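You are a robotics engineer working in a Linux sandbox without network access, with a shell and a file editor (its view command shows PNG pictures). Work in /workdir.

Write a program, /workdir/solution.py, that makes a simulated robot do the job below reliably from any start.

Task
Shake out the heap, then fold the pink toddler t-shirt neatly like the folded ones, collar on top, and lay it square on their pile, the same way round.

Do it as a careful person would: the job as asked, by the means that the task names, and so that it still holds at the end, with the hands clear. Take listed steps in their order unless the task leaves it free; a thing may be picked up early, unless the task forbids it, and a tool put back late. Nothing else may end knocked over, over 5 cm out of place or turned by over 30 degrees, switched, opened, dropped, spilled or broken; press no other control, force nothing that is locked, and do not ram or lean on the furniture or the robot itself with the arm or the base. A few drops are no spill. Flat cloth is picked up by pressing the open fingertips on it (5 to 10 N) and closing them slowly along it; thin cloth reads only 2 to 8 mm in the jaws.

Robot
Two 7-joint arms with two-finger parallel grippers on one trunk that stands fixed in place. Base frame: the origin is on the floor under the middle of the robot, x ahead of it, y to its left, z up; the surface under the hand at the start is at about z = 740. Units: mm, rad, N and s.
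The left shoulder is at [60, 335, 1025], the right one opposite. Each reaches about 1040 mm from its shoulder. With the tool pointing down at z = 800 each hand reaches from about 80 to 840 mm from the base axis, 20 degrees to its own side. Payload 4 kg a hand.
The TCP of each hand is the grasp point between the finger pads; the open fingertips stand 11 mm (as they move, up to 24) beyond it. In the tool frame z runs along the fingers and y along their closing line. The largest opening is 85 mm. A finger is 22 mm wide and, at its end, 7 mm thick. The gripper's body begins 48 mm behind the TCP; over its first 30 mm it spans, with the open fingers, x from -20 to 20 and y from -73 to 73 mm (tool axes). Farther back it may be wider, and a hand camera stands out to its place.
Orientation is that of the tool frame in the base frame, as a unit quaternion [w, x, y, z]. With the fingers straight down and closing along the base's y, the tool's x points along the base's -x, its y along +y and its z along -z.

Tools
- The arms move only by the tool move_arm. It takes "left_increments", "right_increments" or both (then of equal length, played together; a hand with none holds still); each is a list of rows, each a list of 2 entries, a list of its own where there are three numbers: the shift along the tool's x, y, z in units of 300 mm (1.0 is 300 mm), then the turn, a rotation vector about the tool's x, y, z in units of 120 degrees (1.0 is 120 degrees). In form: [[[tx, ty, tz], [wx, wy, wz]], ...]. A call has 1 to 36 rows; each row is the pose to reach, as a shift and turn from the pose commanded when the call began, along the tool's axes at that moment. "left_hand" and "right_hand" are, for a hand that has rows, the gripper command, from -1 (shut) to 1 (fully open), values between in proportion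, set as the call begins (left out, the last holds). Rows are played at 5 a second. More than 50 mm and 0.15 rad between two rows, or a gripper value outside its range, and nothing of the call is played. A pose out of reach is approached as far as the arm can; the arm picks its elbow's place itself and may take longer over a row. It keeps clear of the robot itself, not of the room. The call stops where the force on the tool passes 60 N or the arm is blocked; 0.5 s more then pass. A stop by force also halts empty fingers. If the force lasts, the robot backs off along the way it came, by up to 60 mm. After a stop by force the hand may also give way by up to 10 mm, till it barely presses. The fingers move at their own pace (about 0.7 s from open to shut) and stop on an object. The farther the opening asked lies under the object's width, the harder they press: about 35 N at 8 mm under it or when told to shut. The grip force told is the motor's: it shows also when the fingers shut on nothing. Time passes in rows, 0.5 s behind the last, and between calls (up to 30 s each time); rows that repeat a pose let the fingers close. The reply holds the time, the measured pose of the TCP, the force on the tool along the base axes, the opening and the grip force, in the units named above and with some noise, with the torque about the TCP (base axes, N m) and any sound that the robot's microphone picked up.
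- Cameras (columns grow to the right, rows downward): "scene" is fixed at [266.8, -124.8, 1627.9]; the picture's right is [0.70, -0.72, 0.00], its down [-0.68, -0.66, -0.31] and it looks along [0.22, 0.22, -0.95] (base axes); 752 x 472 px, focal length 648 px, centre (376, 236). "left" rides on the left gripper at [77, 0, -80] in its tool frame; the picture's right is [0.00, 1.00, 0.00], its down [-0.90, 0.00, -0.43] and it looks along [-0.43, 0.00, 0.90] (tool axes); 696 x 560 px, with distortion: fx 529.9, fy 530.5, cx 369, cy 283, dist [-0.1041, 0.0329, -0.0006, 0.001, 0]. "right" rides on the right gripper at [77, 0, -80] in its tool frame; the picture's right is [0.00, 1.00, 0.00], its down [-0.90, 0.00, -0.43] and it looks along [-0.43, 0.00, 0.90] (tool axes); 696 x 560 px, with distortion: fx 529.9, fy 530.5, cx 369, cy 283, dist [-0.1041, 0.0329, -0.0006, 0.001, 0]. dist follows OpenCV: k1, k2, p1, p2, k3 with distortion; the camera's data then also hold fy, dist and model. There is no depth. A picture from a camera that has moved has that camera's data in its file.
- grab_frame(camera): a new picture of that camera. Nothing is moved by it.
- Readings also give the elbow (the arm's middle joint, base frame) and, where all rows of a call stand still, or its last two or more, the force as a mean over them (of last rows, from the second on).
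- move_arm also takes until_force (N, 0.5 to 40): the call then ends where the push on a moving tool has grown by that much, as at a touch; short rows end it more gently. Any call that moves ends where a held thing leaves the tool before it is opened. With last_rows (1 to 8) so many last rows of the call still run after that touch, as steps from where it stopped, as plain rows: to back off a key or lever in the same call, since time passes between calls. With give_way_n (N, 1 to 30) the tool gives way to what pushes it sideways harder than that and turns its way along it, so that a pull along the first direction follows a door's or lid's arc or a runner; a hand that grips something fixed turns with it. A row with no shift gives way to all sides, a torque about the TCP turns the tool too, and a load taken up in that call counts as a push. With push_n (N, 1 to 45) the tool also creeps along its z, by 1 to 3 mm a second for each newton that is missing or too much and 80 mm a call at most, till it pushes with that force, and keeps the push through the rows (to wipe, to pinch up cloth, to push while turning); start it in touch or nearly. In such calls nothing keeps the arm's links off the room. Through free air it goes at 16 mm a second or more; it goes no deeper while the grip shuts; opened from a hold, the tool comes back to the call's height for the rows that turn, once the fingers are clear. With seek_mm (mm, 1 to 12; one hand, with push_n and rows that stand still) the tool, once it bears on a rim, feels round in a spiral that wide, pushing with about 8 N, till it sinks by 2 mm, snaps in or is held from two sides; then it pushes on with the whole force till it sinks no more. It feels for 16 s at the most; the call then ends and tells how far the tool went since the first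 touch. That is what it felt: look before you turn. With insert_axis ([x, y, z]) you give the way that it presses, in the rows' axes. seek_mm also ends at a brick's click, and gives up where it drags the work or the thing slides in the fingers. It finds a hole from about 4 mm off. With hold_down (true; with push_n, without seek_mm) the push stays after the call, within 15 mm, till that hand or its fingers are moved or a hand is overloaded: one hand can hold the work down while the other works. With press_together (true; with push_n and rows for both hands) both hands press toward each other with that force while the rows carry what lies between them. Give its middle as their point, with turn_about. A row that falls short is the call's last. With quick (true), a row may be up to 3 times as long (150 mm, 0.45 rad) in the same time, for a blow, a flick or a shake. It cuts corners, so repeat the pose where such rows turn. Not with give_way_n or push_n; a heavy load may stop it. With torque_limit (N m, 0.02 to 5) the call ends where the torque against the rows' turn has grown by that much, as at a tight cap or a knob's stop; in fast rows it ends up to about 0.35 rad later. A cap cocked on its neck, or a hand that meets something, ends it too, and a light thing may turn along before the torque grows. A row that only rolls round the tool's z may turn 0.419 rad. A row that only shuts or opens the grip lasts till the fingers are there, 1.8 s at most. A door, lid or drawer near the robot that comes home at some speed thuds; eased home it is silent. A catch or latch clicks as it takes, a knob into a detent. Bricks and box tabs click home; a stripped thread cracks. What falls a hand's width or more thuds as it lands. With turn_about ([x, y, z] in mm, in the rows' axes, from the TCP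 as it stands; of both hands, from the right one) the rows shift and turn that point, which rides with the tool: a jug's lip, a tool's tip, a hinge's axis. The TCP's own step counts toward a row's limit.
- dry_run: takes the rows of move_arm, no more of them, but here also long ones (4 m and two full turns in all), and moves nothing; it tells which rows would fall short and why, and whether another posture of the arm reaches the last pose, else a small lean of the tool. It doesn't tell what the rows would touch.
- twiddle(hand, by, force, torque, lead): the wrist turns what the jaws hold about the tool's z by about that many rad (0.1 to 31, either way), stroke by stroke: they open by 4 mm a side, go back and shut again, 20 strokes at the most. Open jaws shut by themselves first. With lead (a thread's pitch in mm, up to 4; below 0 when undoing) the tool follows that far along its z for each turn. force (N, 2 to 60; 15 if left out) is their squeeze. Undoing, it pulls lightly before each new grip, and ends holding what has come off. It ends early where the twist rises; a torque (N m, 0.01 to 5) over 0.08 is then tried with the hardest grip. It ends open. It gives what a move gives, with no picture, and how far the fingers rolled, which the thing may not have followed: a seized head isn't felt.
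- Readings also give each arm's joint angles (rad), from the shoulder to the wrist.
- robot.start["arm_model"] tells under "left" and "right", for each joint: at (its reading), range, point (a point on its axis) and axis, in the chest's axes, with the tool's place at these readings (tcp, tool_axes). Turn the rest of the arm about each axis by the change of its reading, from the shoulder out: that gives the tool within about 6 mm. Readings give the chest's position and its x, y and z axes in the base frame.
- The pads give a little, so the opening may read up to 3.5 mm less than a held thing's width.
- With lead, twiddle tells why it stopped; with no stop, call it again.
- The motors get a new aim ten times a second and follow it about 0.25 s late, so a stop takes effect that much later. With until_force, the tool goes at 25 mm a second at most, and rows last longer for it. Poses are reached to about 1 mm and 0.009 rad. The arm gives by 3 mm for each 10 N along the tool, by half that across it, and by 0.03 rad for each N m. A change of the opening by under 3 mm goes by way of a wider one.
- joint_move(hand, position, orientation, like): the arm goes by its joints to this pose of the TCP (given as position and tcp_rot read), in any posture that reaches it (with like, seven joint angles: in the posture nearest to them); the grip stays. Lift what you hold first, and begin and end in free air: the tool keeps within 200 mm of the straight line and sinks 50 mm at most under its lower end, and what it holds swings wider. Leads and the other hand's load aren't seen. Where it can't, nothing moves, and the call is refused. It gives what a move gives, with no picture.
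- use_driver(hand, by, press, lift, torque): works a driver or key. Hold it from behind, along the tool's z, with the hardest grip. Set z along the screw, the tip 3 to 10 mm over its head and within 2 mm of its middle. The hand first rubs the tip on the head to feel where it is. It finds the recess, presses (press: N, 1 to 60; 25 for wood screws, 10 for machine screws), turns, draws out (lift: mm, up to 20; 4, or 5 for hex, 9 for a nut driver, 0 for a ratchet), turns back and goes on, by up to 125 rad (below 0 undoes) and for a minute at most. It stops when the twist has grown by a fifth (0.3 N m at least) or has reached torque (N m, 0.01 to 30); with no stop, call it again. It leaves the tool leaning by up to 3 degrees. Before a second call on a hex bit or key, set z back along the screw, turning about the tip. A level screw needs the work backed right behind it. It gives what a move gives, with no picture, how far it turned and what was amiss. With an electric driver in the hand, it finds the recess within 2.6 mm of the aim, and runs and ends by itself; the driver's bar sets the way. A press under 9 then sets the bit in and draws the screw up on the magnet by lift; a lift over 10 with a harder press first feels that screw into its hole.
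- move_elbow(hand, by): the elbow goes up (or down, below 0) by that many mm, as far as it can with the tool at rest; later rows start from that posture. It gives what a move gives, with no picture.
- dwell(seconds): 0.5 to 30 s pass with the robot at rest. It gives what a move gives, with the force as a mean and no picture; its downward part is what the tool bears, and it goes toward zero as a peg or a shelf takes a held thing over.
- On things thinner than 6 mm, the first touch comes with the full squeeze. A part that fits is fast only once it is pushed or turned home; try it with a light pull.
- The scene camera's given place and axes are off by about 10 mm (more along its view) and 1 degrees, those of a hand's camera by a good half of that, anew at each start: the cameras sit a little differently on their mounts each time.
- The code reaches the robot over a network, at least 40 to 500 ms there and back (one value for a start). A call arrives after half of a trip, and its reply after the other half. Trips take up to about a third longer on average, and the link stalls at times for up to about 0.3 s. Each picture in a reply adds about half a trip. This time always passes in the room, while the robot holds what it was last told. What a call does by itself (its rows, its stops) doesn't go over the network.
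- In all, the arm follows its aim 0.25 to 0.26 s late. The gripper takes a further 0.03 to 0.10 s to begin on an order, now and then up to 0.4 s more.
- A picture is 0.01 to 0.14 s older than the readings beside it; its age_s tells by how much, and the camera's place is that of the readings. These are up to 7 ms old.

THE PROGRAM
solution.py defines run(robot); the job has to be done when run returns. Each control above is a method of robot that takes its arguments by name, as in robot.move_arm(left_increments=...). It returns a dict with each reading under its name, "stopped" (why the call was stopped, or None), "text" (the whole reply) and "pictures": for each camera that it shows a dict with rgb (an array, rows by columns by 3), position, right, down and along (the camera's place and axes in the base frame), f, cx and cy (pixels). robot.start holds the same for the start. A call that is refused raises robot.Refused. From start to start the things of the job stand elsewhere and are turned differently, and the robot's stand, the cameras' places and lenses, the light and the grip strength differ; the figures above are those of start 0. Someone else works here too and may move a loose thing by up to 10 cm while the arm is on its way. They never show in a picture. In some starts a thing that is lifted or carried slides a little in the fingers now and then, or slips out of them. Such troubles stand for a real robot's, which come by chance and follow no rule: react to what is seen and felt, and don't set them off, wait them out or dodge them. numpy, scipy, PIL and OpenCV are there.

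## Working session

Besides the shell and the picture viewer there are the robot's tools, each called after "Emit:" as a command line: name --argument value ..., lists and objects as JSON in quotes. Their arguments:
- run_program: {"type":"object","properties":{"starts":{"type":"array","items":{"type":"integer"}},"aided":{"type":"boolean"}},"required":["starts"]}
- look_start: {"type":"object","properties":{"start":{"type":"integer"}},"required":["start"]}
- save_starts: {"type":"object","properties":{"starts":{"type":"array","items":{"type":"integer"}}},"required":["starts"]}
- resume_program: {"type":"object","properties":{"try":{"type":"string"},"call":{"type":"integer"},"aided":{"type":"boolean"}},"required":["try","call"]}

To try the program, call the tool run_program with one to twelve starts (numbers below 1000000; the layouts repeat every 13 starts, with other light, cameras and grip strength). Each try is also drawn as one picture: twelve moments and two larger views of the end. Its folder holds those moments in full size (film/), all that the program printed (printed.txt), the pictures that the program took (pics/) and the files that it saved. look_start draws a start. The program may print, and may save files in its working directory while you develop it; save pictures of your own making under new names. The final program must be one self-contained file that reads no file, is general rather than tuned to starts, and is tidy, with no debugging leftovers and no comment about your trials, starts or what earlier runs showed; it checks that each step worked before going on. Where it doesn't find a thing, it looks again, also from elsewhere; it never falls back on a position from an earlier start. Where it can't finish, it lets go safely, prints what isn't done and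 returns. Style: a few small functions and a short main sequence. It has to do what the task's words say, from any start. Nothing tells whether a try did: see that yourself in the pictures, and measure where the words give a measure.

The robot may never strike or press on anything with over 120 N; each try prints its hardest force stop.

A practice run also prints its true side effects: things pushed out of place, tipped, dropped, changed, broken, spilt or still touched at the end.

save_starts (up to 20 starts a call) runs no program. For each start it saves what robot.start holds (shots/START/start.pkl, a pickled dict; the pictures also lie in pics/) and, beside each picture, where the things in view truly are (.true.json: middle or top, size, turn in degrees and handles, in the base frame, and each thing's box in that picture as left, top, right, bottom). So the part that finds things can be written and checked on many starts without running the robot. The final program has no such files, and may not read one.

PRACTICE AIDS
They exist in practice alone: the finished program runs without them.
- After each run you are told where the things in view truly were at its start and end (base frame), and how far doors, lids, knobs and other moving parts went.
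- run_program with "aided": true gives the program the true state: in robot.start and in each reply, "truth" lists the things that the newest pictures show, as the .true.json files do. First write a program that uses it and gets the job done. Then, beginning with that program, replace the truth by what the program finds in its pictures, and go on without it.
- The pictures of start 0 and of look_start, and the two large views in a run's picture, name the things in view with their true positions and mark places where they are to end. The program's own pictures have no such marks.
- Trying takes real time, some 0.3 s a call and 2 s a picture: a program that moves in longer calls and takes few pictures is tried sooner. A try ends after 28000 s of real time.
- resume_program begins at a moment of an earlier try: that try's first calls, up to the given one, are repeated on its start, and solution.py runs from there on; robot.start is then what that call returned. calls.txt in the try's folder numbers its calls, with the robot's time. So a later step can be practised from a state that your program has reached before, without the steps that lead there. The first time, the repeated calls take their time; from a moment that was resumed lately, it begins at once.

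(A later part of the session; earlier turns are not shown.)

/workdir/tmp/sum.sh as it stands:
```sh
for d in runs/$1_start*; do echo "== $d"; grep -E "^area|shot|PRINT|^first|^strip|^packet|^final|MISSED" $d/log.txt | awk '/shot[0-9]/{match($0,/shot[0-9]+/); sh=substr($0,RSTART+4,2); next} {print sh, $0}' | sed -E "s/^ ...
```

```bash
cd /workdir; cat dev/base.py dev/see.py dev/log.py
```

```text
"""Shake out a t-shirt, fold it and lay it on the pile of folded ones."""
import random
from contextlib import suppress
from itertools import combinations, permutations, product, takewhile

import cv2
import numpy as np
from scipy import ndimage
from scipy.optimize import least_squares
from scipy.spatial.transform import Rotation

HANDS = ("left", "right")
SIDE = {"left": 1.0, "right": -1.0}
SHOULDER = {"left": np.array([60.0, 335.0, 1025.0]), "right": np.array([60.0, -335.0, 1025.0])}
WRIST_TO_TIP = 334.0
WRIST_REACH = 705.0
TABLE = 740.0
MAP_CORNER = np.array([1000.0, 700.0])
MAP_SHAPE = (720, 1300)
ON_TABLE = (MAP_CORNER[0] - np.arange(MAP_SHAPE[0]) > 375)[:, None]
BOARD_SIZE = np.array([200.0, 240.0])
PILE_TOP = TABLE + 45
LENGTH = 346.0
FLAT_AREA = 98000.0
FOLDED_SIZE = np.array([160.0, 175.0])
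FINGER_CORNERS = np.array([[-38.5, 21.5, 110.0], [38.5, 21.5, 110.0]])  # in the camera's axes, fully open
LAST_RESTART = 500.0
LAST_HANG = 950.0


class Trouble(Exception):
    """A step did not work."""


def require(condition, complaint):
    if not condition:
        raise Trouble(complaint)


def unit(v):
    return np.asarray(v, float) / max(np.linalg.norm(v), 1e-9)


def heading(degrees):
    return np.array([np.cos(np.radians(degrees)), np.sin(np.radians(degrees))])


def bearing(v):
    return np.degrees(np.arctan2(v[1], v[0]))


def wrap(degrees, period=360.0):
    return (degrees + period / 2) % period - period / 2


def normal(v):
    return np.array([-v[1], v[0]])


# ---------------------------------------------------------------- arms
# A pose is [x, y, z, yaw, lean toward x, lean toward y] in mm and degrees.

def tool_axes(pose):
    lean = Rotation.from_rotvec([pose[5], -pose[4], 0], degrees=True)
    return (lean * Rotation.from_euler("z", pose[3], degrees=True)).as_matrix() @ np.diag([-1.0, 1.0, -1.0])


def fingertip(opening):
    """How far the fingertips stand beyond the TCP at this opening."""
    return 24 - 57.15 * (0.9956 - np.sqrt(1 - (opening / 114.3 - 0.094) ** 2))


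def pose_at(hand, tip, yaw, lean=(0.0, 0.0), only=None):
    """The pose with the shut fingertips at this point, leaning on as far as the arm's reach demands.

    With only, it leans along that line for as long as that helps."""
    pose = np.array([*tip, yaw, *lean], float)
    while True:
        away = tip - WRIST_TO_TIP * tool_axes(pose)[:, 2] - SHOULDER[hand]
        if np.linalg.norm(away) <= WRIST_REACH:
            pose[:3] -= fingertip(0) * tool_axes(pose)[:, 2]
            return pose
        require(np.linalg.norm(pose[4:]) < 70, "a place is out of reach")
        away = unit(away[:2])
        pose[4:] += 0.5 * (only * np.sign(only @ away) if only is not None and abs(only @ away) > 0.45 else away)


def lean_apart(tips):
    """The leans that keep the wrists of two hands apart when their fingertips are at these points."""
    gap = tips["left"][1] - tips["right"][1] if len(tips) == 2 else np.inf
    lean = np.degrees(np.arcsin(np.clip((170 - gap) / 2 / WRIST_TO_TIP, 0, 0.6)))
    return {hand: np.array([0, -SIDE[hand] * lean]) for hand in tips}


class Arms:
    """Moves both hands through poses in the base frame."""

    def __init__(self, robot):
        self.robot = robot
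        self.pose = {hand: np.array([0, 0, 0, SIDE[hand] * 150.0, 0, 0]) for hand in HANDS}
        self.read(robot.start)

    def read(self, reply):
        self.reply = reply
        for hand in HANDS:
            w, x, y, z = reply[hand + "_tcp_rot"]
            axes = Rotation.from_quat([x, y, z, w]).as_matrix()
            pose = self.pose[hand]
            pose[:3] = reply[hand + "_position"]
            if Rotation.from_matrix(axes.T @ tool_axes(pose)).magnitude() > 0.03:
                pose[4:] = unit(axes[:2, 2]) * np.degrees(np.arccos(np.clip(-axes[2, 2], -1, 1)))
                upright = Rotation.from_rotvec([-pose[5], pose[4], 0], degrees=True).apply(-axes[:, 0])
                pose[3] += wrap(bearing(upright) - pose[3])

    def holds(self, hand):
        return 0.7 < self.reply[hand + "_gripper_width"] < 16

    def play(self, rows, opening=None, **options):
        count = max(len(r) for r in rows.values())
        for first in range(0, count, 36):
            arguments = dict(options)
            goal = {}
            for hand, poses in rows.items():
                poses = (poses + poses[-1:] * count)[first:min(first + 36, count)]
                here, axes = self.pose[hand][:3], tool_axes(self.pose[hand])
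                arguments[hand + "_increments"] = [
                    [((p[:3] - here) @ axes / 300).tolist(),
                     (Rotation.from_matrix(axes.T @ tool_axes(p)).as_rotvec(degrees=True) / 120).tolist()]
                    for p in poses]
                if opening is not None:
                    arguments[hand + "_hand"] = opening / 42.5 - 1
                goal[hand] = poses[-1]
            try:
                reply = self.robot.move_arm(**arguments)
            except self.robot.Refused as refusal:
                raise Trouble(f"a move was refused: {refusal}") from refusal
            if options.get("quick") and any(np.linalg.norm(reply[h + "_position"] - goal[h][:3]) > 3 for h in goal):
                reply = dict(self.robot.dwell(seconds=0.7), stopped=reply["stopped"])
            self.pose.update({hand: pose.copy() for hand, pose in goal.items()})
            self.read(reply)
            if reply["stopped"]:
                return require("until_force" in options, reply["stopped"])

    def move(self, paths, step=45.0, rest=0, opening=None, **options):
        """Lead the hands together along straight lines through their lists of poses."""
        turn = 16.0 if options.get("quick") else 7.5
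        rows = {hand: [self.pose[hand].copy()] for hand in paths}
        for leg in range(max(len(p) for p in paths.values())):
            change = {h: np.array(p[min(leg, len(p) - 1)], float) - rows[h][-1] for h, p in paths.items()}
            count = int(max(max(np.linalg.norm(c[:3]) / step, np.linalg.norm(c[3:]) / turn)
                            for c in change.values())) + 1
            for hand, c in change.items():
                start = rows[hand][-1]
                rows[hand] += [start + c * k / count for k in range(1, count + 1)]
        self.play({h: r[1:] + r[-1:] * rest for h, r in rows.items()}, opening, **options)

    def carry(self, stations, turn=0.0, lean=(0.0, 0.0), **options):
        """Lead the fingertips through stations, each a point for every hand, turning and leaning evenly."""
        paths = {hand: [] for hand in stations[0]}
        for part, tips in zip(np.linspace(0, 1, len(stations) + 1)[1:], stations):
            for hand, apart in lean_apart(tips).items():
                paths[hand].append(pose_at(hand, np.array(tips[hand]), self.pose[hand][3] + turn * part,
                                           apart + np.multiply(lean, part)))
        self.move(paths, **options)
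        require(all(map(self.holds, paths)), "the cloth slipped out of the fingers")

    def tip(self, hand):
        return self.pose[hand][:3] + fingertip(0) * tool_axes(self.pose[hand])[:, 2]

    def stay(self, hands, rows=1, opening=None, **options):
        self.play({hand: [self.pose[hand].copy()] * rows for hand in hands}, opening, **options)

    def shifted(self, hand, x=0.0, y=0.0, z=0.0):
        return self.pose[hand] + [x, y, z, 0, 0, 0]


# ---------------------------------------------------------------- camera
# A map is a view from straight above at 1 mm a pixel; its rows run along -x, its columns along -y.

def to_base(rows_columns):
    return MAP_CORNER - rows_columns


def points_of(mask):
    return to_base(np.argwhere(mask))


def outline(mask):
    contours, _ = cv2.findContours(mask.astype(np.uint8), cv2.RETR_EXTERNAL, cv2.CHAIN_APPROX_NONE)
    return to_base(max(contours, key=len)[:, 0, ::-1])


def largest_patch(mask):
    labels, count = ndimage.label(mask)
    return labels == 1 + np.argmax(np.bincount(labels.ravel())[1:]) if count else mask


def disc(radius):
    return cv2.getStructuringElement(cv2.MORPH_ELLIPSE, (2 * radius + 1, 2 * radius + 1))


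def opened(mask, radius):
    return cv2.morphologyEx(mask.astype(np.uint8), cv2.MORPH_OPEN, disc(radius)) > 0


def camera_of(picture, mount):
    """Place, axes and lens of a hand camera; mount is its shift, turn and focal error."""
    axes = np.array([picture["right"], picture["down"], picture["along"]], float).T
    zoom = 1 + mount[6]
    lens = np.array([[picture["f"] * zoom, 0, picture["cx"]], [0, picture["fy"] * zoom, picture["cy"]], [0, 0, 1]])
    return picture["position"] + axes @ mount[:3], axes @ Rotation.from_rotvec(mount[3:6]).as_matrix(), lens


def project(picture, mount, points):
    place, axes, lens = camera_of(picture, mount)
    k1, k2, p1, p2, k3 = picture["dist"]
    local = (points - place) @ axes
    x, y = (np.clip(local[..., i] / np.maximum(local[..., 2], 1), -1.2, 1.2) for i in (0, 1))
    r = x * x + y * y
    radial = 1 + r * (k1 + r * (k2 + r * k3))
    return np.stack([lens[0, 0] * (x * radial + 2 * p1 * x * y + p2 * (r + 2 * x * x)) + lens[0, 2],
                     lens[1, 1] * (y * radial + p1 * (r + 2 * y * y) + 2 * p2 * x * y) + lens[1, 2]], -1)


def rays(picture, mount, pixels):
    place, axes, lens = camera_of(picture, mount)
    flat = cv2.undistortPoints(pixels.reshape(-1, 1, 2).astype(float), lens, np.array(picture["dist"], float))[:, 0]
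    return place, np.c_[flat, np.ones(len(flat))] @ axes.T


def behind_fingers(picture, mount, pixels):
    axes = np.array([picture["right"], picture["down"], picture["along"]], float)
    left, right = project(picture, mount, picture["position"] + FINGER_CORNERS @ axes)
    column, row = pixels[..., 0], pixels[..., 1]
    return (row > min(left[1], right[1])) & ((column < left[0]) | (column > right[0]))


class Map:
    """One picture laid out on a level plane, with its colours measured against the table's."""

    def __init__(self, picture, mount, z):
        grid = np.dstack([to_base(np.dstack(np.indices(MAP_SHAPE))), np.full(MAP_SHAPE, z)])
        self.pixels = project(picture, mount, grid).astype(np.float32)
        self.rgb = cv2.remap(picture["rgb"], self.pixels, None, cv2.INTER_CUBIC)
        size = np.array(picture["rgb"].shape[1::-1])
        self.seen = np.all((self.pixels > 2) & (self.pixels < size - 3), axis=2)
        self.seen &= ~behind_fingers(picture, mount, self.pixels)
        light = np.log(cv2.GaussianBlur(self.rgb, (0, 0), 1.2).astype(np.float32) + 4)
        red, blue = light[..., 0] - light[..., 1], light[..., 2] - light[..., 1]
        table = self.seen & (red < np.median(red[self.seen]) + 0.02)
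        self.red, self.blue = red - np.median(red[table]), blue - np.median(blue[table])
        self.pink = self.red + self.blue  # stays the same in warm and in cold light
        self.grey = np.log(self.rgb.mean(axis=2, dtype=np.float32) + 4)

    def board(self):
        brown = (self.red - self.blue > 0.25) & (self.red > 0.11)
        glaring = (self.rgb[..., 0] > 245) & (self.blue < -0.05)
        wood = opened(self.seen & ON_TABLE & (brown | glaring) & (self.pink < 0.2), 2)
        return wood & largest_patch(cv2.dilate(wood.astype(np.uint8), disc(12)) > 0)

    def shirt(self):
        glaring = (self.rgb[..., 0] > 200) & (self.pink > 0.14) & (self.blue > -0.03)
        pink = self.seen & ((self.pink > 0.21) & (self.red > 0.17) | glaring)
        pink = cv2.morphologyEx(opened(pink, 2).astype(np.uint8), cv2.MORPH_CLOSE, disc(2)) > 0
        return ndimage.binary_fill_holes(largest_patch(pink))


def features(picture):
    view = Map(picture, np.zeros(7), TABLE + 20)
    relief = np.clip(128 + 600 * (view.grey - cv2.GaussianBlur(view.grey, (0, 0), 15)), 0, 255).astype(np.uint8)
    usable = cv2.erode((view.seen & (view.rgb.max(axis=2) > 45)).astype(np.uint8), disc(7))
    keys, descriptors = cv2.SIFT_create(1500, contrastThreshold=0.02).detectAndCompute(relief, usable)
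    spots = np.array([k.pt[::-1] for k in keys])
    return spots, descriptors, project(picture, np.zeros(7), np.c_[to_base(spots), np.full(len(spots), TABLE + 20)])


def match(first, second):
    near = (np.linalg.norm(first[0][:, None] - second[0], axis=2) < 60).astype(np.uint8)
    pairs = np.array([(m[0].queryIdx, m[0].trainIdx) for m in cv2.BFMatcher().knnMatch(first[1], second[1], 2, near)
                      if len(m) == 2 and m[0].distance < 0.6 * m[1].distance], int).reshape(-1, 2)
    return first[2][pairs[:, 0]], second[2][pairs[:, 1]]


def calibrate(pictures):
    """The camera's mounting error that makes the rays to the same spots meet."""
    found = [features(p) for p in pictures]
    links = [(pictures[i], pictures[j], *match(found[i], found[j])) for i in range(len(found)) for j in range(i)]
    spread = np.array([6, 6, 6, 0.012, 0.012, 0.012, 0.01])

    def gaps(mount):
        result = [np.zeros(0)]
        for one, other, pixels, other_pixels in links:
            if len(pixels) > 3:
                (a, along_a), (b, along_b) = rays(one, mount, pixels), rays(other, mount, other_pixels)
                across = np.cross(along_a, along_b)
                result.append(across @ (a - b) / (np.linalg.norm(across, axis=1) + 1e-9))
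        return np.concatenate(result)

    mount = np.zeros(7)
    for scale in (5, 1, 0.4):
        mount = least_squares(lambda m: np.r_[gaps(m), 0.4 * m / spread], mount,
                              loss="cauchy", f_scale=scale, x_scale=spread).x
    return mount


# ---------------------------------------------------------------- the shirt in a map

TRUNK_EDGES = [((0, 0), (55, 0)), ((55, 0), (128, 0)), ((128, 0), (128, 170)),
               ((0, 326), (47, 336)), ((55, 332), (110, 305))]
STATIONS = np.array([30, 90, 150, 210, 270])


class Frame:
    """Coordinates on a shirt: u across it (to the left), v toward its collar."""

    def __init__(self, origin, along):
        self.origin, self.along = np.array(origin, float), unit(along)
        self.across = normal(self.along)

    def at(self, uv):
        return self.origin + np.asarray(uv, float) @ [self.across, self.along]

    def of(self, xy):
        return (xy - self.origin) @ np.transpose([self.across, self.along])

    def sample(self, image, us, vs):
        grid = np.dstack(np.meshgrid(np.arange(*us), np.arange(*vs)))
        spots = (MAP_CORNER - self.at(grid))[..., ::-1].astype(np.float32)
        return cv2.remap(image.astype(np.float32), spots, None, cv2.INTER_LINEAR)


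def tips(mask, radius=25):
    """The outline's corners, sharpest first."""
    rim = outline(mask)
    fill = cv2.filter2D(mask.astype(np.float32), -1, disc(radius) / disc(radius).sum())
    fill = fill[tuple((MAP_CORNER - rim).astype(int).T)]
    found = []
    for i in np.argsort(fill):
        if (fill[i] < 0.42 or not found) and all(np.linalg.norm(rim[i] - p) > 30 for p in found):
            found.append(rim[i])
    return found


def find_hem(view, mask):
    """The frame at the middle of a hem that lies free, and half its length, or None.

    A hem is a straight edge of the right length with a stitched line behind it or with square sides."""
    depth = cv2.distanceTransform(mask.astype(np.uint8), cv2.DIST_L2, 5)
    best, highest = None, 0.059
    for left, right in permutations(tips(mask), 2):
        half = np.linalg.norm(left - right) / 2
        frame = Frame((left + right) / 2, normal(right - left))
        if not 110 < half < 140:
            continue
        crooked = 1 - frame.sample(mask, (35 - half, half - 35), (14, 34)).mean()
        crooked += frame.sample(mask, (-half, half), (-35, -18)).mean()
        if crooked > 0.12:
            continue
        askew = 1 - frame.sample(mask, (14 - half, half - 14), (14, 130)).mean()
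        askew += sum(frame.sample(mask, (u, u + 15), (-15, 120)).mean() for u in (half + 20, -half - 35)) / 2
        inward, grey = (frame.sample(image, (30 - half, half - 30), (-18, 45)) for image in (depth, view.grey))
        shade = np.array([grey[np.abs(inward - d) < 1].mean() for d in range(6, 24)])
        stitch = np.max(np.minimum(shade[:8], shade[10:]) - shade[5:13])
        score = max(stitch, 0) + (0.06 if askew < 0.08 else 0)
        if score > highest:
            best, highest = (frame, half), score
    return best


def fit_shirt(mask, frame, sides=(1, -1)):
    """The frame in which the outline of a flat shirt's trunk fits the mask best, and the share that fits."""
    border = sum(sign * cv2.distanceTransform(part.astype(np.uint8), cv2.DIST_L2, 5)
                 for sign, part in ((1, mask), (-1, ~mask)))
    model = np.vstack([np.linspace(a, b, int(np.hypot(*np.subtract(a, b)) / 6)) * [side, 1]
                       for a, b in TRUNK_EDGES for side in (1, -1) if side in sides or abs(b[0]) < 60])

    def moved(change):
        return Frame(frame.at(change[:2]), heading(bearing(frame.along) + change[2]))

    def gaps(change):
        return ndimage.map_coordinates(border, (MAP_CORNER - moved(change).at(model)).T, order=1, mode="nearest")

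    change = np.zeros(3)
    for scale in (10, 3):
        change = least_squares(gaps, change, loss="cauchy", f_scale=scale, jac="3-point").x
    return moved(change), np.mean(np.abs(gaps(change)) < 9)


def reach_of(uv, axis, sign, middle, width=9):
    """How far the points extend along one axis, within a band round a place on the other."""
    band = uv[np.abs(uv[:, 1 - axis] - middle) < width, axis]
    require(len(band), "the cloth is not where it should be")
    return sign * np.max(sign * band)


def side_edges(frame, mask):
    """Where the left and the right edge of the cloth cross the stations along the trunk."""
    uv = frame.of(points_of(mask))
    return np.array([[reach_of(uv, 0, side, v) for v in STATIONS] for side in (1, -1)])


def rectangle(mask, along):
    """The frame (pointing nearest to along) and the size of the smallest rectangle round the mask."""
    corners = cv2.boxPoints(cv2.minAreaRect(points_of(mask).astype(np.float32)))
    turn = wrap(bearing(corners[1] - corners[0]) - bearing(along), 90)
    frame = Frame(corners.mean(axis=0), heading(bearing(along) + turn))
    return frame, np.ptp(frame.of(corners), axis=0)


def print_shows(view, mask, frame, v):
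    """Whether the chest print shows round this place on the middle line: it is darker and less blue than the cloth."""
    inside = cv2.erode(mask.astype(np.uint8), disc(10)).astype(np.float32)

    def below_surroundings(image):
        return cv2.GaussianBlur(image * inside, (0, 0), 14) / (cv2.GaussianBlur(inside, (0, 0), 14) + 1e-6) - image

    darker = below_surroundings(cv2.GaussianBlur(view.grey, (0, 0), 1.5)) > 0.04
    marks = opened((inside > 0) & darker & (below_surroundings(view.blue) > 0.014), 2)
    log("print", frame.sample(marks, (-50, 50), (v - 50, v + 50)).sum())  # dev
    return frame.sample(marks, (-50, 50), (v - 50, v + 50)).sum() > 270


def find_board(view):
    """The frame and the size of the wooden board, or None."""
    wood = view.board()
    if wood.sum() < 3000:
        return None
    frame, size = rectangle(wood, (1, 0))
    return (frame, size) if size[0] < size[1] else (Frame(frame.origin, frame.across), size[::-1])


def find_pile(view, board):
    """The frame at the middle of the folded shirts on the board, pointing to their collar, or None."""
    on_board = np.all(np.abs(board.of(to_base(np.dstack(np.indices(MAP_SHAPE))))) < BOARD_SIZE / 2 - 10, axis=2)
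    uv = board.of(points_of(largest_patch(opened(on_board & ~view.board(), 6))))
    low, high = np.percentile(uv, [0.5, 99.5], axis=0)
    uv -= (low + high) / 2
    notch = sum(reach_of(uv, 1, end, u) - reach_of(uv, 1, end, 0, 4) for end in (1, -1) for u in (-42, 42))
    log("pile", np.round(high - low), round(notch))  # dev
    return Frame(board.at((low + high) / 2), board.along * np.sign(notch)) if abs(notch) > 4 else None


# ---- development logging
import time as _time, pickle as _pickle, traceback as _tb, sys as _sys
_LOG = []
_T0 = _time.time()
def log(*a):
    _LOG.append(" ".join(str(x) for x in a))
    open("log.txt", "w").write("\n".join(_LOG) + "\n")
def truth_of(r):
    for t in r.get("truth", []) or []:
        if "pink" in t["name"]:
            return t
class Spy:
    def __init__(self, robot):
        self.r = robot; self.start = robot.start; self.Refused = robot.Refused; self.n = 0; self.truth = truth_of(robot.start); self.shots = 0
    def __getattr__(self, name):
        f = getattr(self.r, name)
        def call(**kw):
            r = f(**kw); self.n += 1
            fr = _sys._getframe(1); names = []
            while fr and len(names) < 6:
                if fr.f_code.co_name not in ("play", "move", "stay", "<module>", "call", "carry", "picture_from", "picture_of"): names.append(fr.f_code.co_name)
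                fr = fr.f_back
            self.truth = truth_of(r) or self.truth
            if name == "grab_frame":
                self.shots += 1
                p = dict(r["pictures"][kw["camera"]])
                _pickle.dump(dict(pic=p, truth=r.get("truth"), where=names), open("shot%02d.pkl" % self.shots, "wb"))
                log("#%d %s shot%02d" % (self.n, "<".join(names[:3]), self.shots), self.truth and (self.truth["lies_open"], self.truth["own_corners"], self.truth["neck"], self.truth["top_z"]))
            elif "time" in r:
                s = "#%d %s t=%.1f r=%.0f" % (self.n, "<".join(names[:2]), r["time"], _time.time() - _T0)
                for h in HANDS:
                    if h + "_increments" in kw or kw.get("hand") == h:
                        s += " | %s %s F%s w%.1f e%.0f" % (h[0], np.round(r[h + "_position"]).astype(int).tolist(), np.round(r[h + "_force"], 1).tolist(), r[h + "_gripper_width"], r[h + "_elbow"][1])
                extra = [l for l in r["text"].split("\n") if not l.startswith(("time", "left_", "right_", "chest", "left joints allow", "right joints allow", "truth", "stops so far"))]
                log(s, " ; ".join(extra)[:260])
            return r
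        return call
def print(*a):
    log("PRINT", *a); _sys.stdout.write(" ".join(map(str, a)) + "\n")
_run = run
def run(robot):
    try:
        _run(Spy(robot))
    except Exception:
        log(_tb.format_exc()); print(_tb.format_exc()[-600:])
```

```bash
cd /workdir; ls runs | tail -40; ls runs/029_start104 runs/029_start104/film; bash tmp/sum.sh 029 | cut -c1-220 | head -150; nproc; free -g
```

```text
010_start24
013_start1007
013_start1009
013_start1023
013_start1029
013_start1039
013_start26
013_start27
013_start29
013_start30
013_start31
013_start33
013_start36
014_start1029
015_start1029
016_start1029
017_start1029
018_start1029
019_start1029
020_start1029
021_start1029
022_start1029
023_start1029
024_start1029
025_start1029
026_start1029
027_start1029
028_start1029
029_start100
029_start101
029_start102
029_start1039
029_start104
029_start105
029_start106
029_start107
029_start108
029_start109
029_start110
029_start111
runs/029_start104:
calls.txt
film
film.png
log.txt
mount.pkl
pics
printed.txt
shot01.pkl
shot02.pkl
shot03.pkl
shot04.pkl
shot05.pkl
shot06.pkl
shot07.pkl
shot08.pkl
shot09.pkl
shot10.pkl
shot11.pkl
shot12.pkl
shot13.pkl
shot14.pkl
shot15.pkl
shot16.pkl
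shot17.pkl
shot18.pkl
shot19.pkl
shot20.pkl
shot21.pkl
shot22.pkl
shot23.pkl
shot24.pkl
shot25.pkl
shot26.pkl
shot27.pkl
shot28.pkl
shot29.pkl
solution.py

runs/029_start104/film:
00_0s.png
01_27s.png
02_67s.png
03_91s.png
04_115s.png
05_149s.png
06_217s.png
07_275s.png
08_342s.png
09_426s.png
10_587s.png
11_670s.png
== runs/029_start100
>05:236,0F|one>06:509,0F|tips>07:542,0F|tips>08:671,0.71F|hem>09:901,1.0F|shoulders>10:947,1.0F|11 first side [81. 86. 89. 92. 96.] 1.0|11 PRINT Trouble: the first side lies crooked|>12:771,0F|one>13:506,0F|tips>14:662,0
== runs/029_start101
>05:303,0F|one>06:451,0F|tips>07:316,0F|tips>08:467,0F|tips>09:391,0F|one>10:386,0F|tips>11:885,0.72F|hem>12:763,0F|tips>13:581,0F|tips>14:575,0F|one>15:464,0F|tips>16:494,0F|tips>17:680,0.54F|hem>18:836,0.92F|shoulders>
== runs/029_start102
>05:235,0F|one>06:439,0F|tips>08:649,0F|tips>09:688,0.65F|hem>10:911,1.0F|shoulders>11:952,1.0F|12 first side [79. 82. 84. 88. 89.] 1.0|13 strip [163. 348.] [149. 156. 158. 159. 163.] [-2. -1. -1.  0. -0.]|16 packet [664
== runs/029_start1039
>05:301,0F|one>06:404,0F|tips>07:772,0.73F|hem>08:339,0F|tips>09:879,0.79F|hem>10:870,0.87T|shoulders>11:919,0.98F|12 first side [79. 84. 87. 86. 83.] 1.0|13 strip [165. 342.] [154. 162. 164. 161. 156.] [-4. -2.  1.  2. 
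== runs/029_start104
>05:305,0F|one>06:450,0F|tips>08:689,0F|tips>11:617,0.66F|hem>12:360,0F|tips>13:641,0F|one>14:456,0F|tips>15:554,0F|tips>16:637,0.65F|hem>17:870,0.96F|shoulders>18:897,0.98F|hem>20:879,0.99F|shoulders>21:916,1.0F|hem>22:
== runs/029_start105
>05:235,0F|one>06:431,0F|tips>07:541,0F|tips>08:406,0F|tips>09:625,0F|one>10:345,0F|tips>11:584,0F|tips>12:695,0.73F|hem>13:902,1.0T|shoulders>14:942,1.0F|15 first side [79. 82. 84. 84. 85.] 0.99|16 strip [159. 348.] [14
== runs/029_start106
>05:232,0F|one>06:421,0F|tips>07:643,0F|tips>08:670,0.73F|hem>09:904,1.0F|shoulders>10:949,1.0F|11 first side [74. 79. 83. 87. 88.] 0.99|12 strip [168. 348.] [145. 153. 159. 163. 168.] [ 3.  4.  3.  2. -0.]|15 packet [67
== runs/029_start107
>05:305,0F|one>06:413,0F|tips>08:325,0F|tips>09:537,0.49F|hem>12:112,0F|tips>13:587,0F|one>14:441,0F|tips>15:564,0F|tips>16:692,0.68F|hem>17:859,1.0F|shoulders>18:935,1.0F|19 first side [77. 78. 80. 81. 83.] 1.0|20 strip
== runs/029_start108
>05:232,0F|one>06:476,0F|tips>09:644,0F|tips>12:682,0.73F|hem>14:886,1.0F|shoulders>15:932,1.0F|16 first side [77. 80. 83. 84. 85.] 1.0|17 strip [158. 345.] [148. 155. 158. 156. 158.] [-2. -1.  0.  0.  0.]|20 packet [659
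== runs/029_start109
>05:234,0F|one>06:494,0F|tips>07:704,0F|tips>08:664,0.71F|hem>09:894,1.0F|09 MISS ['left']|shoulders>10:925,1.0F|10 MISS ['right']|10 PRINT Trouble: stopped in row 2 (right hand): the held thing left the tool; the comman
== runs/029_start110
>05:306,0F|one>06:398,0.49F|06 MISS ['right']|hem>08:556,0F|tips>11:660,0.66F|hem>13:902,0.98T|shoulders>14:931,1.0F|15 first side [76. 81. 83. 84. 83.] 1.0|16 strip [168. 353.] [154. 161. 167. 168. 167.] [-3. -1. -0.  0
== runs/029_start111
>05:235,0F|one>06:538,0F|tips>07:703,0F|tips>08:658,0.71F|hem>09:915,1.0F|shoulders>10:945,1.0F|11 first side [78. 81. 83. 84. 87.] 1.0|12 strip [169. 349.] [151. 160. 165. 164. 168.] [2. 2. 2. 2. 0.]|15 packet [680. -62
2
               total        used        free      shared  buff/cache   available
Mem:               3           0           3           0           0           3
Swap:              0           0           0
```

```bash
cd /workdir; cat tmp/sum.sh tmp/fin.py tmp/state.py tmp/mk.sh tmp/w.py tmp/r.py dev/xs.py dev/x7.py dev/x6.py dev/show.py dev/rep.py; cat dev/st1029.py | cut -c1-300
```

```text
for d in runs/$1_start*; do echo "== $d"; grep -E "^area|shot|PRINT|^first|^strip|^packet|^final|MISSED" $d/log.txt | awk '/shot[0-9]/{match($0,/shot[0-9]+/); sh=substr($0,RSTART+4,2); next} {print sh, $0}' | sed -E "s/^([0-9]+) area ([0-9]+)[.0-9]* hem (None|\[[^]]*\]) share ([.0-9]+) front (.)[a-z]+ \[('[a-z]+', )*'?([a-z]*)'?\]/\7>\1:\2,\4\5/; s/MISSED/MISS/" | cut -c1-100 | tr '\n' '|'; echo; done
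import sys; sys.path.insert(0,'/workdir/dev')
from rep import *
run=sys.argv[1]
T=[]
for s in starts(run):
    ks=[k for k in shots(run,s) if 'check_on_pile' in pickle.load(open(f'/workdir/runs/{run}_start{s}/shot%02d.pkl'%k,'rb'))['where']]
    for k in ks: T.append(tile(run,s,k,380,mark=False,w=340,h=320,z=797))
sheet(T,4)
import sys; sys.path.insert(0,'/workdir/dev')
from rep import *
def log(*a): pass
exec(open('/workdir/dev/see.py').read())
run,s,kp,ks=sys.argv[1],sys.argv[2],int(sys.argv[3]),int(sys.argv[4])
M,D=load(run,s,kp,TABLE+5); board,size=find_board(M)
pile=find_pile(load(run,s,kp,PILE_TOP-10)[0],board)
M,D=load(run,s,ks,TABLE+12); mask=M.shirt()
packet,size=rectangle(mask,(1,0))
uv = packet.of(points_of(mask))
v = reach_of(uv, 1, -1, 0, 30)
u = (reach_of(uv, 0, 1, v + 30) + reach_of(uv, 0, -1, v + 30)) / 2
m=pickle.load(open(f'/workdir/runs/{run}_start{s}/mount.pkl','rb'))
print('MOUNT=np.array(%s)'%np.round(m,5).tolist())
for n,f in (('PILE',pile),('BOARD',board),('PACKET',packet)): print('%s=Frame(%s,%s)'%(n,np.round(f.origin,1).tolist(),np.round(f.along,4).tolist()))
print('U,V=%.1f,%.1f'%(u,v))
cd /workdir; (cat dev/base.py dev/see.py dev/main.py dev/st$1.py dev/xs.py; echo "R = dict($3)"; cat dev/$2.py dev/log.py) > solution.py
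import sys; sys.path.insert(0,'/workdir/dev')
from rep import *
d=sorted(glob.glob('/workdir/runs/*'))[-1] if len(sys.argv)<2 else '/workdir/runs/'+sys.argv[1]
T=[cv2.resize(cv2.imread(f),(398,320),interpolation=cv2.INTER_AREA) for f in sorted(glob.glob(d+'/w*.png'))]
run,s=os.path.basename(d).split('_start')
t=tile(run,s,shots(run,s)[-1],398,mark=True,w=398,h=320,z=797); T.append(t); T+=[tile(run,s,k,398,w=398,h=320,z=752) for k in left_shots(run,s)[:1] if not T[:-1]]
sheet(T,4)
print(os.popen(f'grep -E "^final|^packet|PRINT|MISS" {d}/log.txt').read())
exec(open('/workdir/dev/see.py').read()); exec(open(f'/workdir/dev/st{s}.py').read())
for l in open(d+'/log.txt'):
    if 'shot' in l:
        t=eval(l[l.index('('):]); c=np.array(t[1]+[t[2]])
        print(l[l.index('shot'):][:6], np.c_[PILE.of(c[:,:2]),c[:,2]-740].round().astype(int).tolist(), 'gap %.0f %.0f'%(np.linalg.norm(c[0]-c[1]),np.linalg.norm(c[2]-c[3])))
import sys; sys.path.insert(0,'/workdir/dev')
from rep import *
T=[]
for d in sorted(glob.glob('/workdir/runs/*'))[-int(sys.argv[1]):]:
    run,s=os.path.basename(d).split('_start')
    L=open(d+'/log.txt').read().split('\n'); l=[l for l in L if 'shot' in l][-1]
    t=eval(l[l.index('('):]); c=np.array(t[1]+[t[2]])
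    print(run,re.search(r'R = dict\((.*)\)',open(d+'/solution.py').read()).group(1)[:130]); print('    gap %.0f sleeves %.0f skew %.0f'%(np.linalg.norm(c[0]-c[1]),np.linalg.norm(c[2]-c[3]),c[4,1]-c[:2,1].mean()),[l for l in L if l.startswith(('packet','MISS','PRINT','final'))])
    T.append(tile(run,s,shots(run,s)[-1],300,w=300,h=280,z=752 if len(sys.argv)<3 else 797)); cv2.putText(T[-1],run,(3,270),0,.5,(0,255,255),1)
sheet(T,min(len(T),5))
def snap(arms, tag):
    p = arms.robot.grab_frame(camera="right")["pictures"]["right"]
    snap.n = getattr(snap, "n", 0) + 1
    im = p["rgb"][::-1, ::-1, ::-1].copy(); cv2.putText(im, tag, (5, 545), 0, .8, (0, 255, 255), 2)
    cv2.imwrite("w%02d.png" % snap.n, im)
def setup(robot):
    arms = Arms(robot)
    eye = Eye.__new__(Eye); eye.arms, eye.mount = arms, MOUNT
    _pickle.dump(MOUNT, open("mount.pkl", "wb"))
    return arms, eye
def main(robot):
    arms, eye = setup(robot)
    pile, packet, u, v = PILE, PACKET, U, V
    if R.get("two"):
        pinch(arms, {h: packet.at([u + SIDE[h] * R["two"], v + R["edge"]]) for h in HANDS}, {h: packet.along for h in HANDS}, R["open"])
        st = lambda way, z: {h: np.r_[packet.at([u + SIDE[h] * R["two"], v + way]), TABLE + z] for h in HANDS}
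    else:
        pinch(arms, {"left": packet.at([u, v + R["edge"]])}, {"left": packet.along}, R["open"], 210)
        st = lambda way, z: {"left": np.r_[packet.at([u, v + way]), TABLE + z]}
    arms.carry([st(*p) for p in ((0, 30), (-120, 50))], step=25)
    arms.carry([st(*p) for p in R["path"]], step=R["step"], **R.get("opt", {}))
    arms.carry([st(215, 15)], step=20)
    let_go(arms, HANDS if R.get("two") else ["left"], 30)
    _, mask = eye.shirt(TABLE + 12)
    neat_packet(mask, (1, 0), 9)
run = main
def main(robot):
    arms, eye = setup(robot)
    pile, packet, u, v = PILE, PACKET, U, V
    turn = wrap(bearing(pile.along) - bearing(packet.along)) + 180
    pinch(arms, {"left": packet.at([u, v + 10])}, {"left": packet.along}, 30, turn)
    arms.move({"right": [np.array([640, -380, 950, -270, 0, 35.0])]}, opening=85, step=90, quick=True)
    roll = (0, 30), (-120, 50), (-100, 110), (-30, 155), (40, 163), (110, 135), (165, 90), (200, 60)
    arms.carry([{"left": np.r_[packet.at([u, v + way]), TABLE + z]} for way, z in roll], step=20)
    snap(arms, "rolled")
    along = packet.along
    radius, trail = 70, 95
    pivot = pile.at([-radius, 195])
    here = np.r_[arms.tip("left")[:2], TABLE + 60]
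    way = pivot - (here[:2] - trail * along)
    first = bearing(way) - np.degrees(np.arcsin(min(1, radius / np.linalg.norm(way))))
    last = bearing(pile.along) + 180

    def on_bend(angle):
        z = np.interp(last - angle, [0, 50], [110, 60])
        return np.r_[pivot + radius * heading(angle - 90) + trail * heading(angle), TABLE + z]

    arms.carry([{"left": here + (on_bend(first) - here) * 0.3}], first - bearing(along), step=25)
    arms.carry([{"left": on_bend(first)}], step=25)
    arms.move({"right": [np.array([740, 40, 1000, -270, 0, 30.0])]}, opening=85, step=90, quick=True)
    snap(arms, "first")
    A = np.linspace(first, last, 11)[1:]
    for k in range(2):
        arms.carry([{"left": on_bend(angle)} for angle in A[5 * k:5 * k + 5]], (last - first) / 2, step=25)
        snap(arms, f"bend {k}")
    for vv, z in ((70, 112), (30, 115), (-15, 88), (-50, 52), (-76, 26), (-70, 14)):
        arms.carry([{"left": np.r_[pile.at([0, vv]), PILE_TOP + z]}], step=15)
        snap(arms, f"lay {vv} {z}")
    let_go(arms, ["left"], 30, -40 * pile.along)
    check_on_pile(eye, pile, BOARD, 3)
run = main
import sys,glob,pickle
exec(open('/workdir/dev/base.py').read())
def load(run,s,k,z=746):
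    d=f'/workdir/runs/{run}_start{s}/'
    D=pickle.load(open(d+'shot%02d.pkl'%k,'rb')); m=pickle.load(open(d+'mount.pkl','rb'))
    return Map(D['pic'],m,z),D
def px(p): return (int(round(MAP_CORNER[1]-p[1])),int(round(MAP_CORNER[0]-p[0])))
def truth(D):
    for t in D['truth'] or []:
        if 'pink' in t['name']: return t
def tile(run,s,k,size=330,mark=True,draw=None,w=520,h=430,z=746):
    try: M,D=load(run,s,k,z)
    except FileNotFoundError: return np.zeros((int(size*h/w),size,3),'u1')
    im=M.rgb[:,:,::-1].copy(); t=truth(D); mask=M.shirt()
    if t and mark:
        for p,c in zip(t['own_corners']+[t['neck']],[(255,0,0),(255,200,0),(0,200,0),(0,255,255),(0,0,255)]): cv2.circle(im,px(p),7,c,2)
    if draw: draw(im,M,D)
    P=points_of(mask) if mask.any() else np.array([[550.,0]]); cx,cy=px((P.min(0)+P.max(0))/2)
    im=cv2.getRectSubPix(im,(w,h),(cx,cy)); im=cv2.resize(im,(size,int(size*h/w)),interpolation=cv2.INTER_AREA if size<w else cv2.INTER_CUBIC)
    cv2.putText(im,f'{s}:{k} {mask.sum()/100:.0f} '+(str(t['lies_open']) if t else ''),(3,14),0,.45,(0,255,255),1)
    return im
def sheet(tiles,cols,out='/workdir/tmp/a.png'):
    while len(tiles)%cols: tiles.append(tiles[0]*0)
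    cv2.imwrite(out,np.vstack([np.hstack(tiles[i:i+cols]) for i in range(0,len(tiles),cols)]))
if __name__=='__main__':
    run=sys.argv[1]; ss=sys.argv[2].split(','); ks=[int(k) for k in sys.argv[3].split(',')]; size=int(sys.argv[4]); cols=int(sys.argv[5])
    sheet([tile(run,s,k,size) for s in ss for k in ks],cols)
import sys; sys.path.insert(0,'/workdir/dev')
from show import *
import re,os
def shots(run,s): return sorted(int(f[-6:-4]) for f in glob.glob(f'/workdir/runs/{run}_start{s}/shot*'))
def starts(run): return sorted(int(d.split('start')[-1]) for d in glob.glob(f'/workdir/runs/{run}_start*'))
def events(run):
    for s in starts(run):
        L=open(f'/workdir/runs/{run}_start{s}/log.txt').read().split('\n')
        for l in L:
            if ('stopped' in l and 'as much as was asked' not in l) or 'short' in l or 'Trouble' in l or 'MISSED' in l or 'thud' in l: print(s,re.sub(r' r=\d+','',l)[:230])
def left_shots(run,s): return [k for k in shots(run,s) if 'fy' in pickle.load(open(f'/workdir/runs/{run}_start{s}/shot%02d.pkl'%k,'rb'))['pic'] ]
MOUNT=np.array([6.31637, 0.40105, -11.24151, -0.0033, 0.00211, -0.00523, 0.00158])
PILE=Frame([627.6, 358.7],[0.8534, 0.5212])
BOARD=Frame([632.1, 366.3],[0.8534, 0.5212])
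PACKET=Frame([675.4, -70.2],[0.9997, 0.025])
U,V=-1.9,-85.9
```

```bash
cd /workdir; bash tmp/sum.sh 029; python3 tmp/fin.py 029; ls runs/029_start104/pics | wc -l; ls runs/029_start104/pics | head -30; cat runs/029_start102/calls.txt | tail -30 | cut -c1-200
```

```text
== runs/029_start100
>05:236,0F|one>06:509,0F|tips>07:542,0F|tips>08:671,0.71F|hem>09:901,1.0F|shoulders>10:947,1.0F|11 first side [81. 86. 89. 92. 96.] 1.0|11 PRINT Trouble: the first side lies crooked|>12:771,0F|one>13:506,0F|tips>14:662,0F|tips>15:637,0.72F|hem>16:911,1.0T|shoulders>17:912,0.99F|18 first side [83. 85. 85. 84. 83.] 1.0|19 strip [156. 339.] [153. 155. 155. 150. 148.] [-0. -0. -0. -1. -2.]|22 packet [661. -72.] 2 [159. 168.] 0.89|23 packet [520. 366.] 7 [187. 188.] 0.82|23 final [14.  4.] -13|23 PRINT Trouble: the shirt is not square on the pile|23 PRINT Not done: the shirt does not lie neatly folded on the pile.|
== runs/029_start101
>05:303,0F|one>06:451,0F|tips>07:316,0F|tips>08:467,0F|tips>09:391,0F|one>10:386,0F|tips>11:885,0.72F|hem>12:763,0F|tips>13:581,0F|tips>14:575,0F|one>15:464,0F|tips>16:494,0F|tips>17:680,0.54F|hem>18:836,0.92F|shoulders>19:911,1.0F|20 first side [77. 77. 75. 75. 78.] 1.0|21 strip [167. 349.] [152. 157. 161. 162. 167.] [6. 5. 2. 2. 0.]|24 packet [682. -70.] 1 [168. 169.] 0.94|25 packet [543. 447.] 6 [182. 173.] 0.8|25 PRINT Trouble: the folded shirt is untidy|25 PRINT Not done: the shirt does not lie neatly folded on the pile.|
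== runs/029_start102
>05:235,0F|one>06:439,0F|tips>08:649,0F|tips>09:688,0.65F|hem>10:911,1.0F|shoulders>11:952,1.0F|12 first side [79. 82. 84. 88. 89.] 1.0|13 strip [163. 348.] [149. 156. 158. 159. 163.] [-2. -1. -1.  0. -0.]|16 packet [664. -70.] 0 [163. 173.] 0.93|17 packet [564. 346.] 12 [186. 185.] 0.82|17 final [3. 1.] -14|17 PRINT Trouble: the shirt is not square on the pile|>19:342,0F|middle>20:315,0F|one>21:393,0F|tips>22:520,0.43F|hem>23:821,0.7F|hem>24:905,0.99F|shoulders>25:948,1.0F|26 first side [76. 78. 78. 80. 81.] 0.9|27 strip [161. 346.] [144. 151. 155. 157. 159.] [-2. -1. -2. -1. -1.]|30 packet [660. -65.] 5 [163. 170.] 0.91|31 packet [565. 351.] 23 [176. 183.] 0.84|31 final [7. 4.] -3|31 PRINT Trouble: the collar is not on top|31 PRINT Not done: the shirt does not lie neatly folded on the pile.|
== runs/029_start1039
>05:301,0F|one>06:404,0F|tips>07:772,0.73F|hem>08:339,0F|tips>09:879,0.79F|hem>10:870,0.87T|shoulders>11:919,0.98F|12 first side [79. 84. 87. 86. 83.] 1.0|13 strip [165. 342.] [154. 162. 164. 161. 156.] [-4. -2.  1.  2.  4.]|16 packet [665. -63.] 4 [168. 171.] 0.92|17 packet [525. 376.] 15 [194. 182.] 0.83|17 PRINT Trouble: the folded shirt is untidy|>19:351,0F|middle>20:359,0F|one>21:343,0F|tips>22:561,0.62F|hem>23:903,0.89T|shoulders>24:892,0.81F|hem>25:890,0.99F|shoulders>26:930,0.99F|27 first side [77. 82. 83. 81. 79.] 1.0|28 strip [159. 347.] [144. 154. 159. 157. 156.] [-1.  0. -0. -0. -1.]|31 packet [662. -59.] 3 [159. 168.] 0.92|32 packet [520. 382.] 17 [170. 185.] 0.87|32 final [ 9. -6.] 3|32 PRINT The shirt lies folded on the pile.|
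== runs/029_start104
>05:305,0F|one>06:450,0F|tips>08:689,0F|tips>11:617,0.66F|hem>12:360,0F|tips>13:641,0F|one>14:456,0F|tips>15:554,0F|tips>16:637,0.65F|hem>17:870,0.96F|shoulders>18:897,0.98F|hem>20:879,0.99F|shoulders>21:916,1.0F|hem>22:892,1.0F|shoulders>23:954,1.0F|24 first side [79. 81. 83. 84. 84.] 1.0|25 strip [161. 350.] [144. 152. 156. 158. 160.] [-2. -1. -0.  1.  0.]|28 packet [658. -77.] -1 [164. 170.] 0.92|29 packet [632. 329.] -15 [165. 188.] 0.84|29 final [8. 6.] 0|29 PRINT The shirt lies folded on the pile.|
== runs/029_start105
>05:235,0F|one>06:431,0F|tips>07:541,0F|tips>08:406,0F|tips>09:625,0F|one>10:345,0F|tips>11:584,0F|tips>12:695,0.73F|hem>13:902,1.0T|shoulders>14:942,1.0F|15 first side [79. 82. 84. 84. 85.] 0.99|16 strip [159. 348.] [149. 155. 159. 157. 158.] [-2. -1. -0.  1.  0.]|19 packet [676. -67.] 5 [161. 178.] 0.9|20 packet [630. 371.] 22 [190. 176.] 0.83|20 PRINT Trouble: the folded shirt is untidy|>22:336,0F|middle>23:235,0F|one>24:299,0F|tips>25:532,0F|tips>26:646,0.68F|26 PRINT While spreading: the cloth slipped out of the fingers|hem>27:197,0F|27 MISS ['left']|tips>28:375,0F|one>29:409,0F|tips>30:647,0F|tips>31:683,0.63F|hem>32:873,1.0F|32 PRINT While spreading: stopped in row 8 (left hand): the held thing left the tool; the commanded |shoulders>33:324,0F|tips>34:362,0F|34 PRINT Trouble: the shirt would not lie flat|34 PRINT Not done: the shirt does not lie neatly folded on the pile.|
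== runs/029_start106
>05:232,0F|one>06:421,0F|tips>07:643,0F|tips>08:670,0.73F|hem>09:904,1.0F|shoulders>10:949,1.0F|11 first side [74. 79. 83. 87. 88.] 0.99|12 strip [168. 348.] [145. 153. 159. 163. 168.] [ 3.  4.  3.  2. -0.]|15 packet [673. -61.] 5 [170. 173.] 0.92|16 packet [628. 351.] 37 [195. 178.] 0.81|16 PRINT Trouble: the folded shirt is untidy|>18:346,0.44F|middle>19:383,0F|one>20:415,0F|tips>21:417,0F|tips>23:626,0F|tips>24:820,0.63F|24 PRINT While spreading: stopped in row 1: the simulation cannot go on; the commanded pose is now t|
== runs/029_start107
>05:305,0F|one>06:413,0F|tips>08:325,0F|tips>09:537,0.49F|hem>12:112,0F|tips>13:587,0F|one>14:441,0F|tips>15:564,0F|tips>16:692,0.68F|hem>17:859,1.0F|shoulders>18:935,1.0F|19 first side [77. 78. 80. 81. 83.] 1.0|20 strip [172. 345.] [157. 165. 169. 168. 172.] [-1. -0.  0.  1.  0.]|23 packet [662. -61.] 7 [174. 172.] 0.92|24 packet [543. 317.] 38 [188. 189.] 0.81|24 PRINT Trouble: the folded shirt is untidy|24 PRINT Not done: the shirt does not lie neatly folded on the pile.|
== runs/029_start108
>05:232,0F|one>06:476,0F|tips>09:644,0F|tips>12:682,0.73F|hem>14:886,1.0F|shoulders>15:932,1.0F|16 first side [77. 80. 83. 84. 85.] 1.0|17 strip [158. 345.] [148. 155. 158. 156. 158.] [-2. -1.  0.  0.  0.]|20 packet [659. -56.] 2 [163. 170.] 0.94|21 packet [649. 361.] -12 [169. 187.] 0.88|21 final [ 5. -1.] 2|21 PRINT The shirt lies folded on the pile.|
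== runs/029_start109
>05:234,0F|one>06:494,0F|tips>07:704,0F|tips>08:664,0.71F|hem>09:894,1.0F|09 MISS ['left']|shoulders>10:925,1.0F|10 MISS ['right']|10 PRINT Trouble: stopped in row 2 (right hand): the held thing left the tool; the commanded pose is|>11:929,1.0F|12 first side [74. 74. 74. 75. 76.] 1.0|13 strip [150. 346.] [150. 147. 147. 146. 148.] [-0.  1.  1.  1. -1.]|16 packet [667. -67.] -7 [154. 172.] 0.95|17 packet [551. 319.] 14 [177. 187.] 0.84|17 final [11.  5.] -5|17 PRINT The shirt lies folded on the pile.|
== runs/029_start110
>05:306,0F|one>06:398,0.49F|06 MISS ['right']|hem>08:556,0F|tips>11:660,0.66F|hem>13:902,0.98T|shoulders>14:931,1.0F|15 first side [76. 81. 83. 84. 83.] 1.0|16 strip [168. 353.] [154. 161. 167. 168. 167.] [-3. -1. -0.  0. -0.]|19 packet [672. -78.] -3 [172. 172.] 0.92|20 packet [647. 307.] 20 [179. 178.] 0.88|20 final [ 4. -8.] 1|20 PRINT The shirt lies folded on the pile.|
== runs/029_start111
>05:235,0F|one>06:538,0F|tips>07:703,0F|tips>08:658,0.71F|hem>09:915,1.0F|shoulders>10:945,1.0F|11 first side [78. 81. 83. 84. 87.] 1.0|12 strip [169. 349.] [151. 160. 165. 164. 168.] [2. 2. 2. 2. 0.]|15 packet [680. -62.] -1 [171. 176.] 0.91|16 packet [594. 444.] 28 [196. 174.] 0.85|16 PRINT Trouble: the folded shirt is untidy|>18:352,0F|middle>19:293,0F|one>20:366,0F|tips>21:351,0F|tips>22:598,0.44F|22 MISS ['right']|22 PRINT While spreading: stopped in row 2 (right hand): the held thing left the tool; the commanded|hem>23:609,0F|tips>24:409,0F|one>25:358,0.41F|hem>26:684,0.67F|tips>28:365,0F|tips>29:297,0F|tips>30:426,0F|one>31:399,0.4F|hem>34:539,0F|34 MISS ['right']|34 MISS ['right']|34 PRINT While spreading: stopped in row 1 (right hand): the held thing left the tool; the commanded|middle>37:568,0F|37 MISS ['right']|37 MISS ['right']|37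 PRINT While spreading: the fingers caught no cloth|37 PRINT Trouble: the shirt would not lie flat|37 PRINT Not done: the shirt does not lie neatly folded on the pile.|
64
000_left.json
000_left.png
000_right.json
000_right.png
000_scene.json
000_scene.png
002_left.json
002_left.png
005_left.json
005_left.png
007_left.json
007_left.png
009_left.json
009_left.png
012_left.json
012_left.png
034_left.json
034_left.png
058_left.json
058_left.png
060_left.json
060_left.png
082_left.json
082_left.png
086_left.json
086_left.png
088_left.json
088_left.png
109_left.json
109_left.png
272 588.5 s move_arm
273 589.8 s move_arm
274 591.1 s move_arm
275 596.9 s move_arm
276 598.0 s move_arm
277 599.9 s move_arm
278 602.8 s move_arm
279 604.2 s dwell
280 604.3 s grab_frame
281 605.9 s move_arm
282 606.1 s grab_frame
283 608.9 s move_arm
284 610.2 s dwell
285 610.4 s grab_frame
286 613.7 s move_arm
287 615.0 s dwell
288 618.9 s move_arm
289 620.2 s move_arm
290 621.4 s move_arm
291 627.7 s move_arm
292 630.1 s move_arm
293 633.7 s move_arm
294 638.4 s move_arm
295 642.8 s move_arm
296 643.9 s move_arm
297 645.5 s move_arm
298 648.2 s move_arm
299 648.4 s grab_frame
300 650.2 s move_arm
301 652.0 s move_arm
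```

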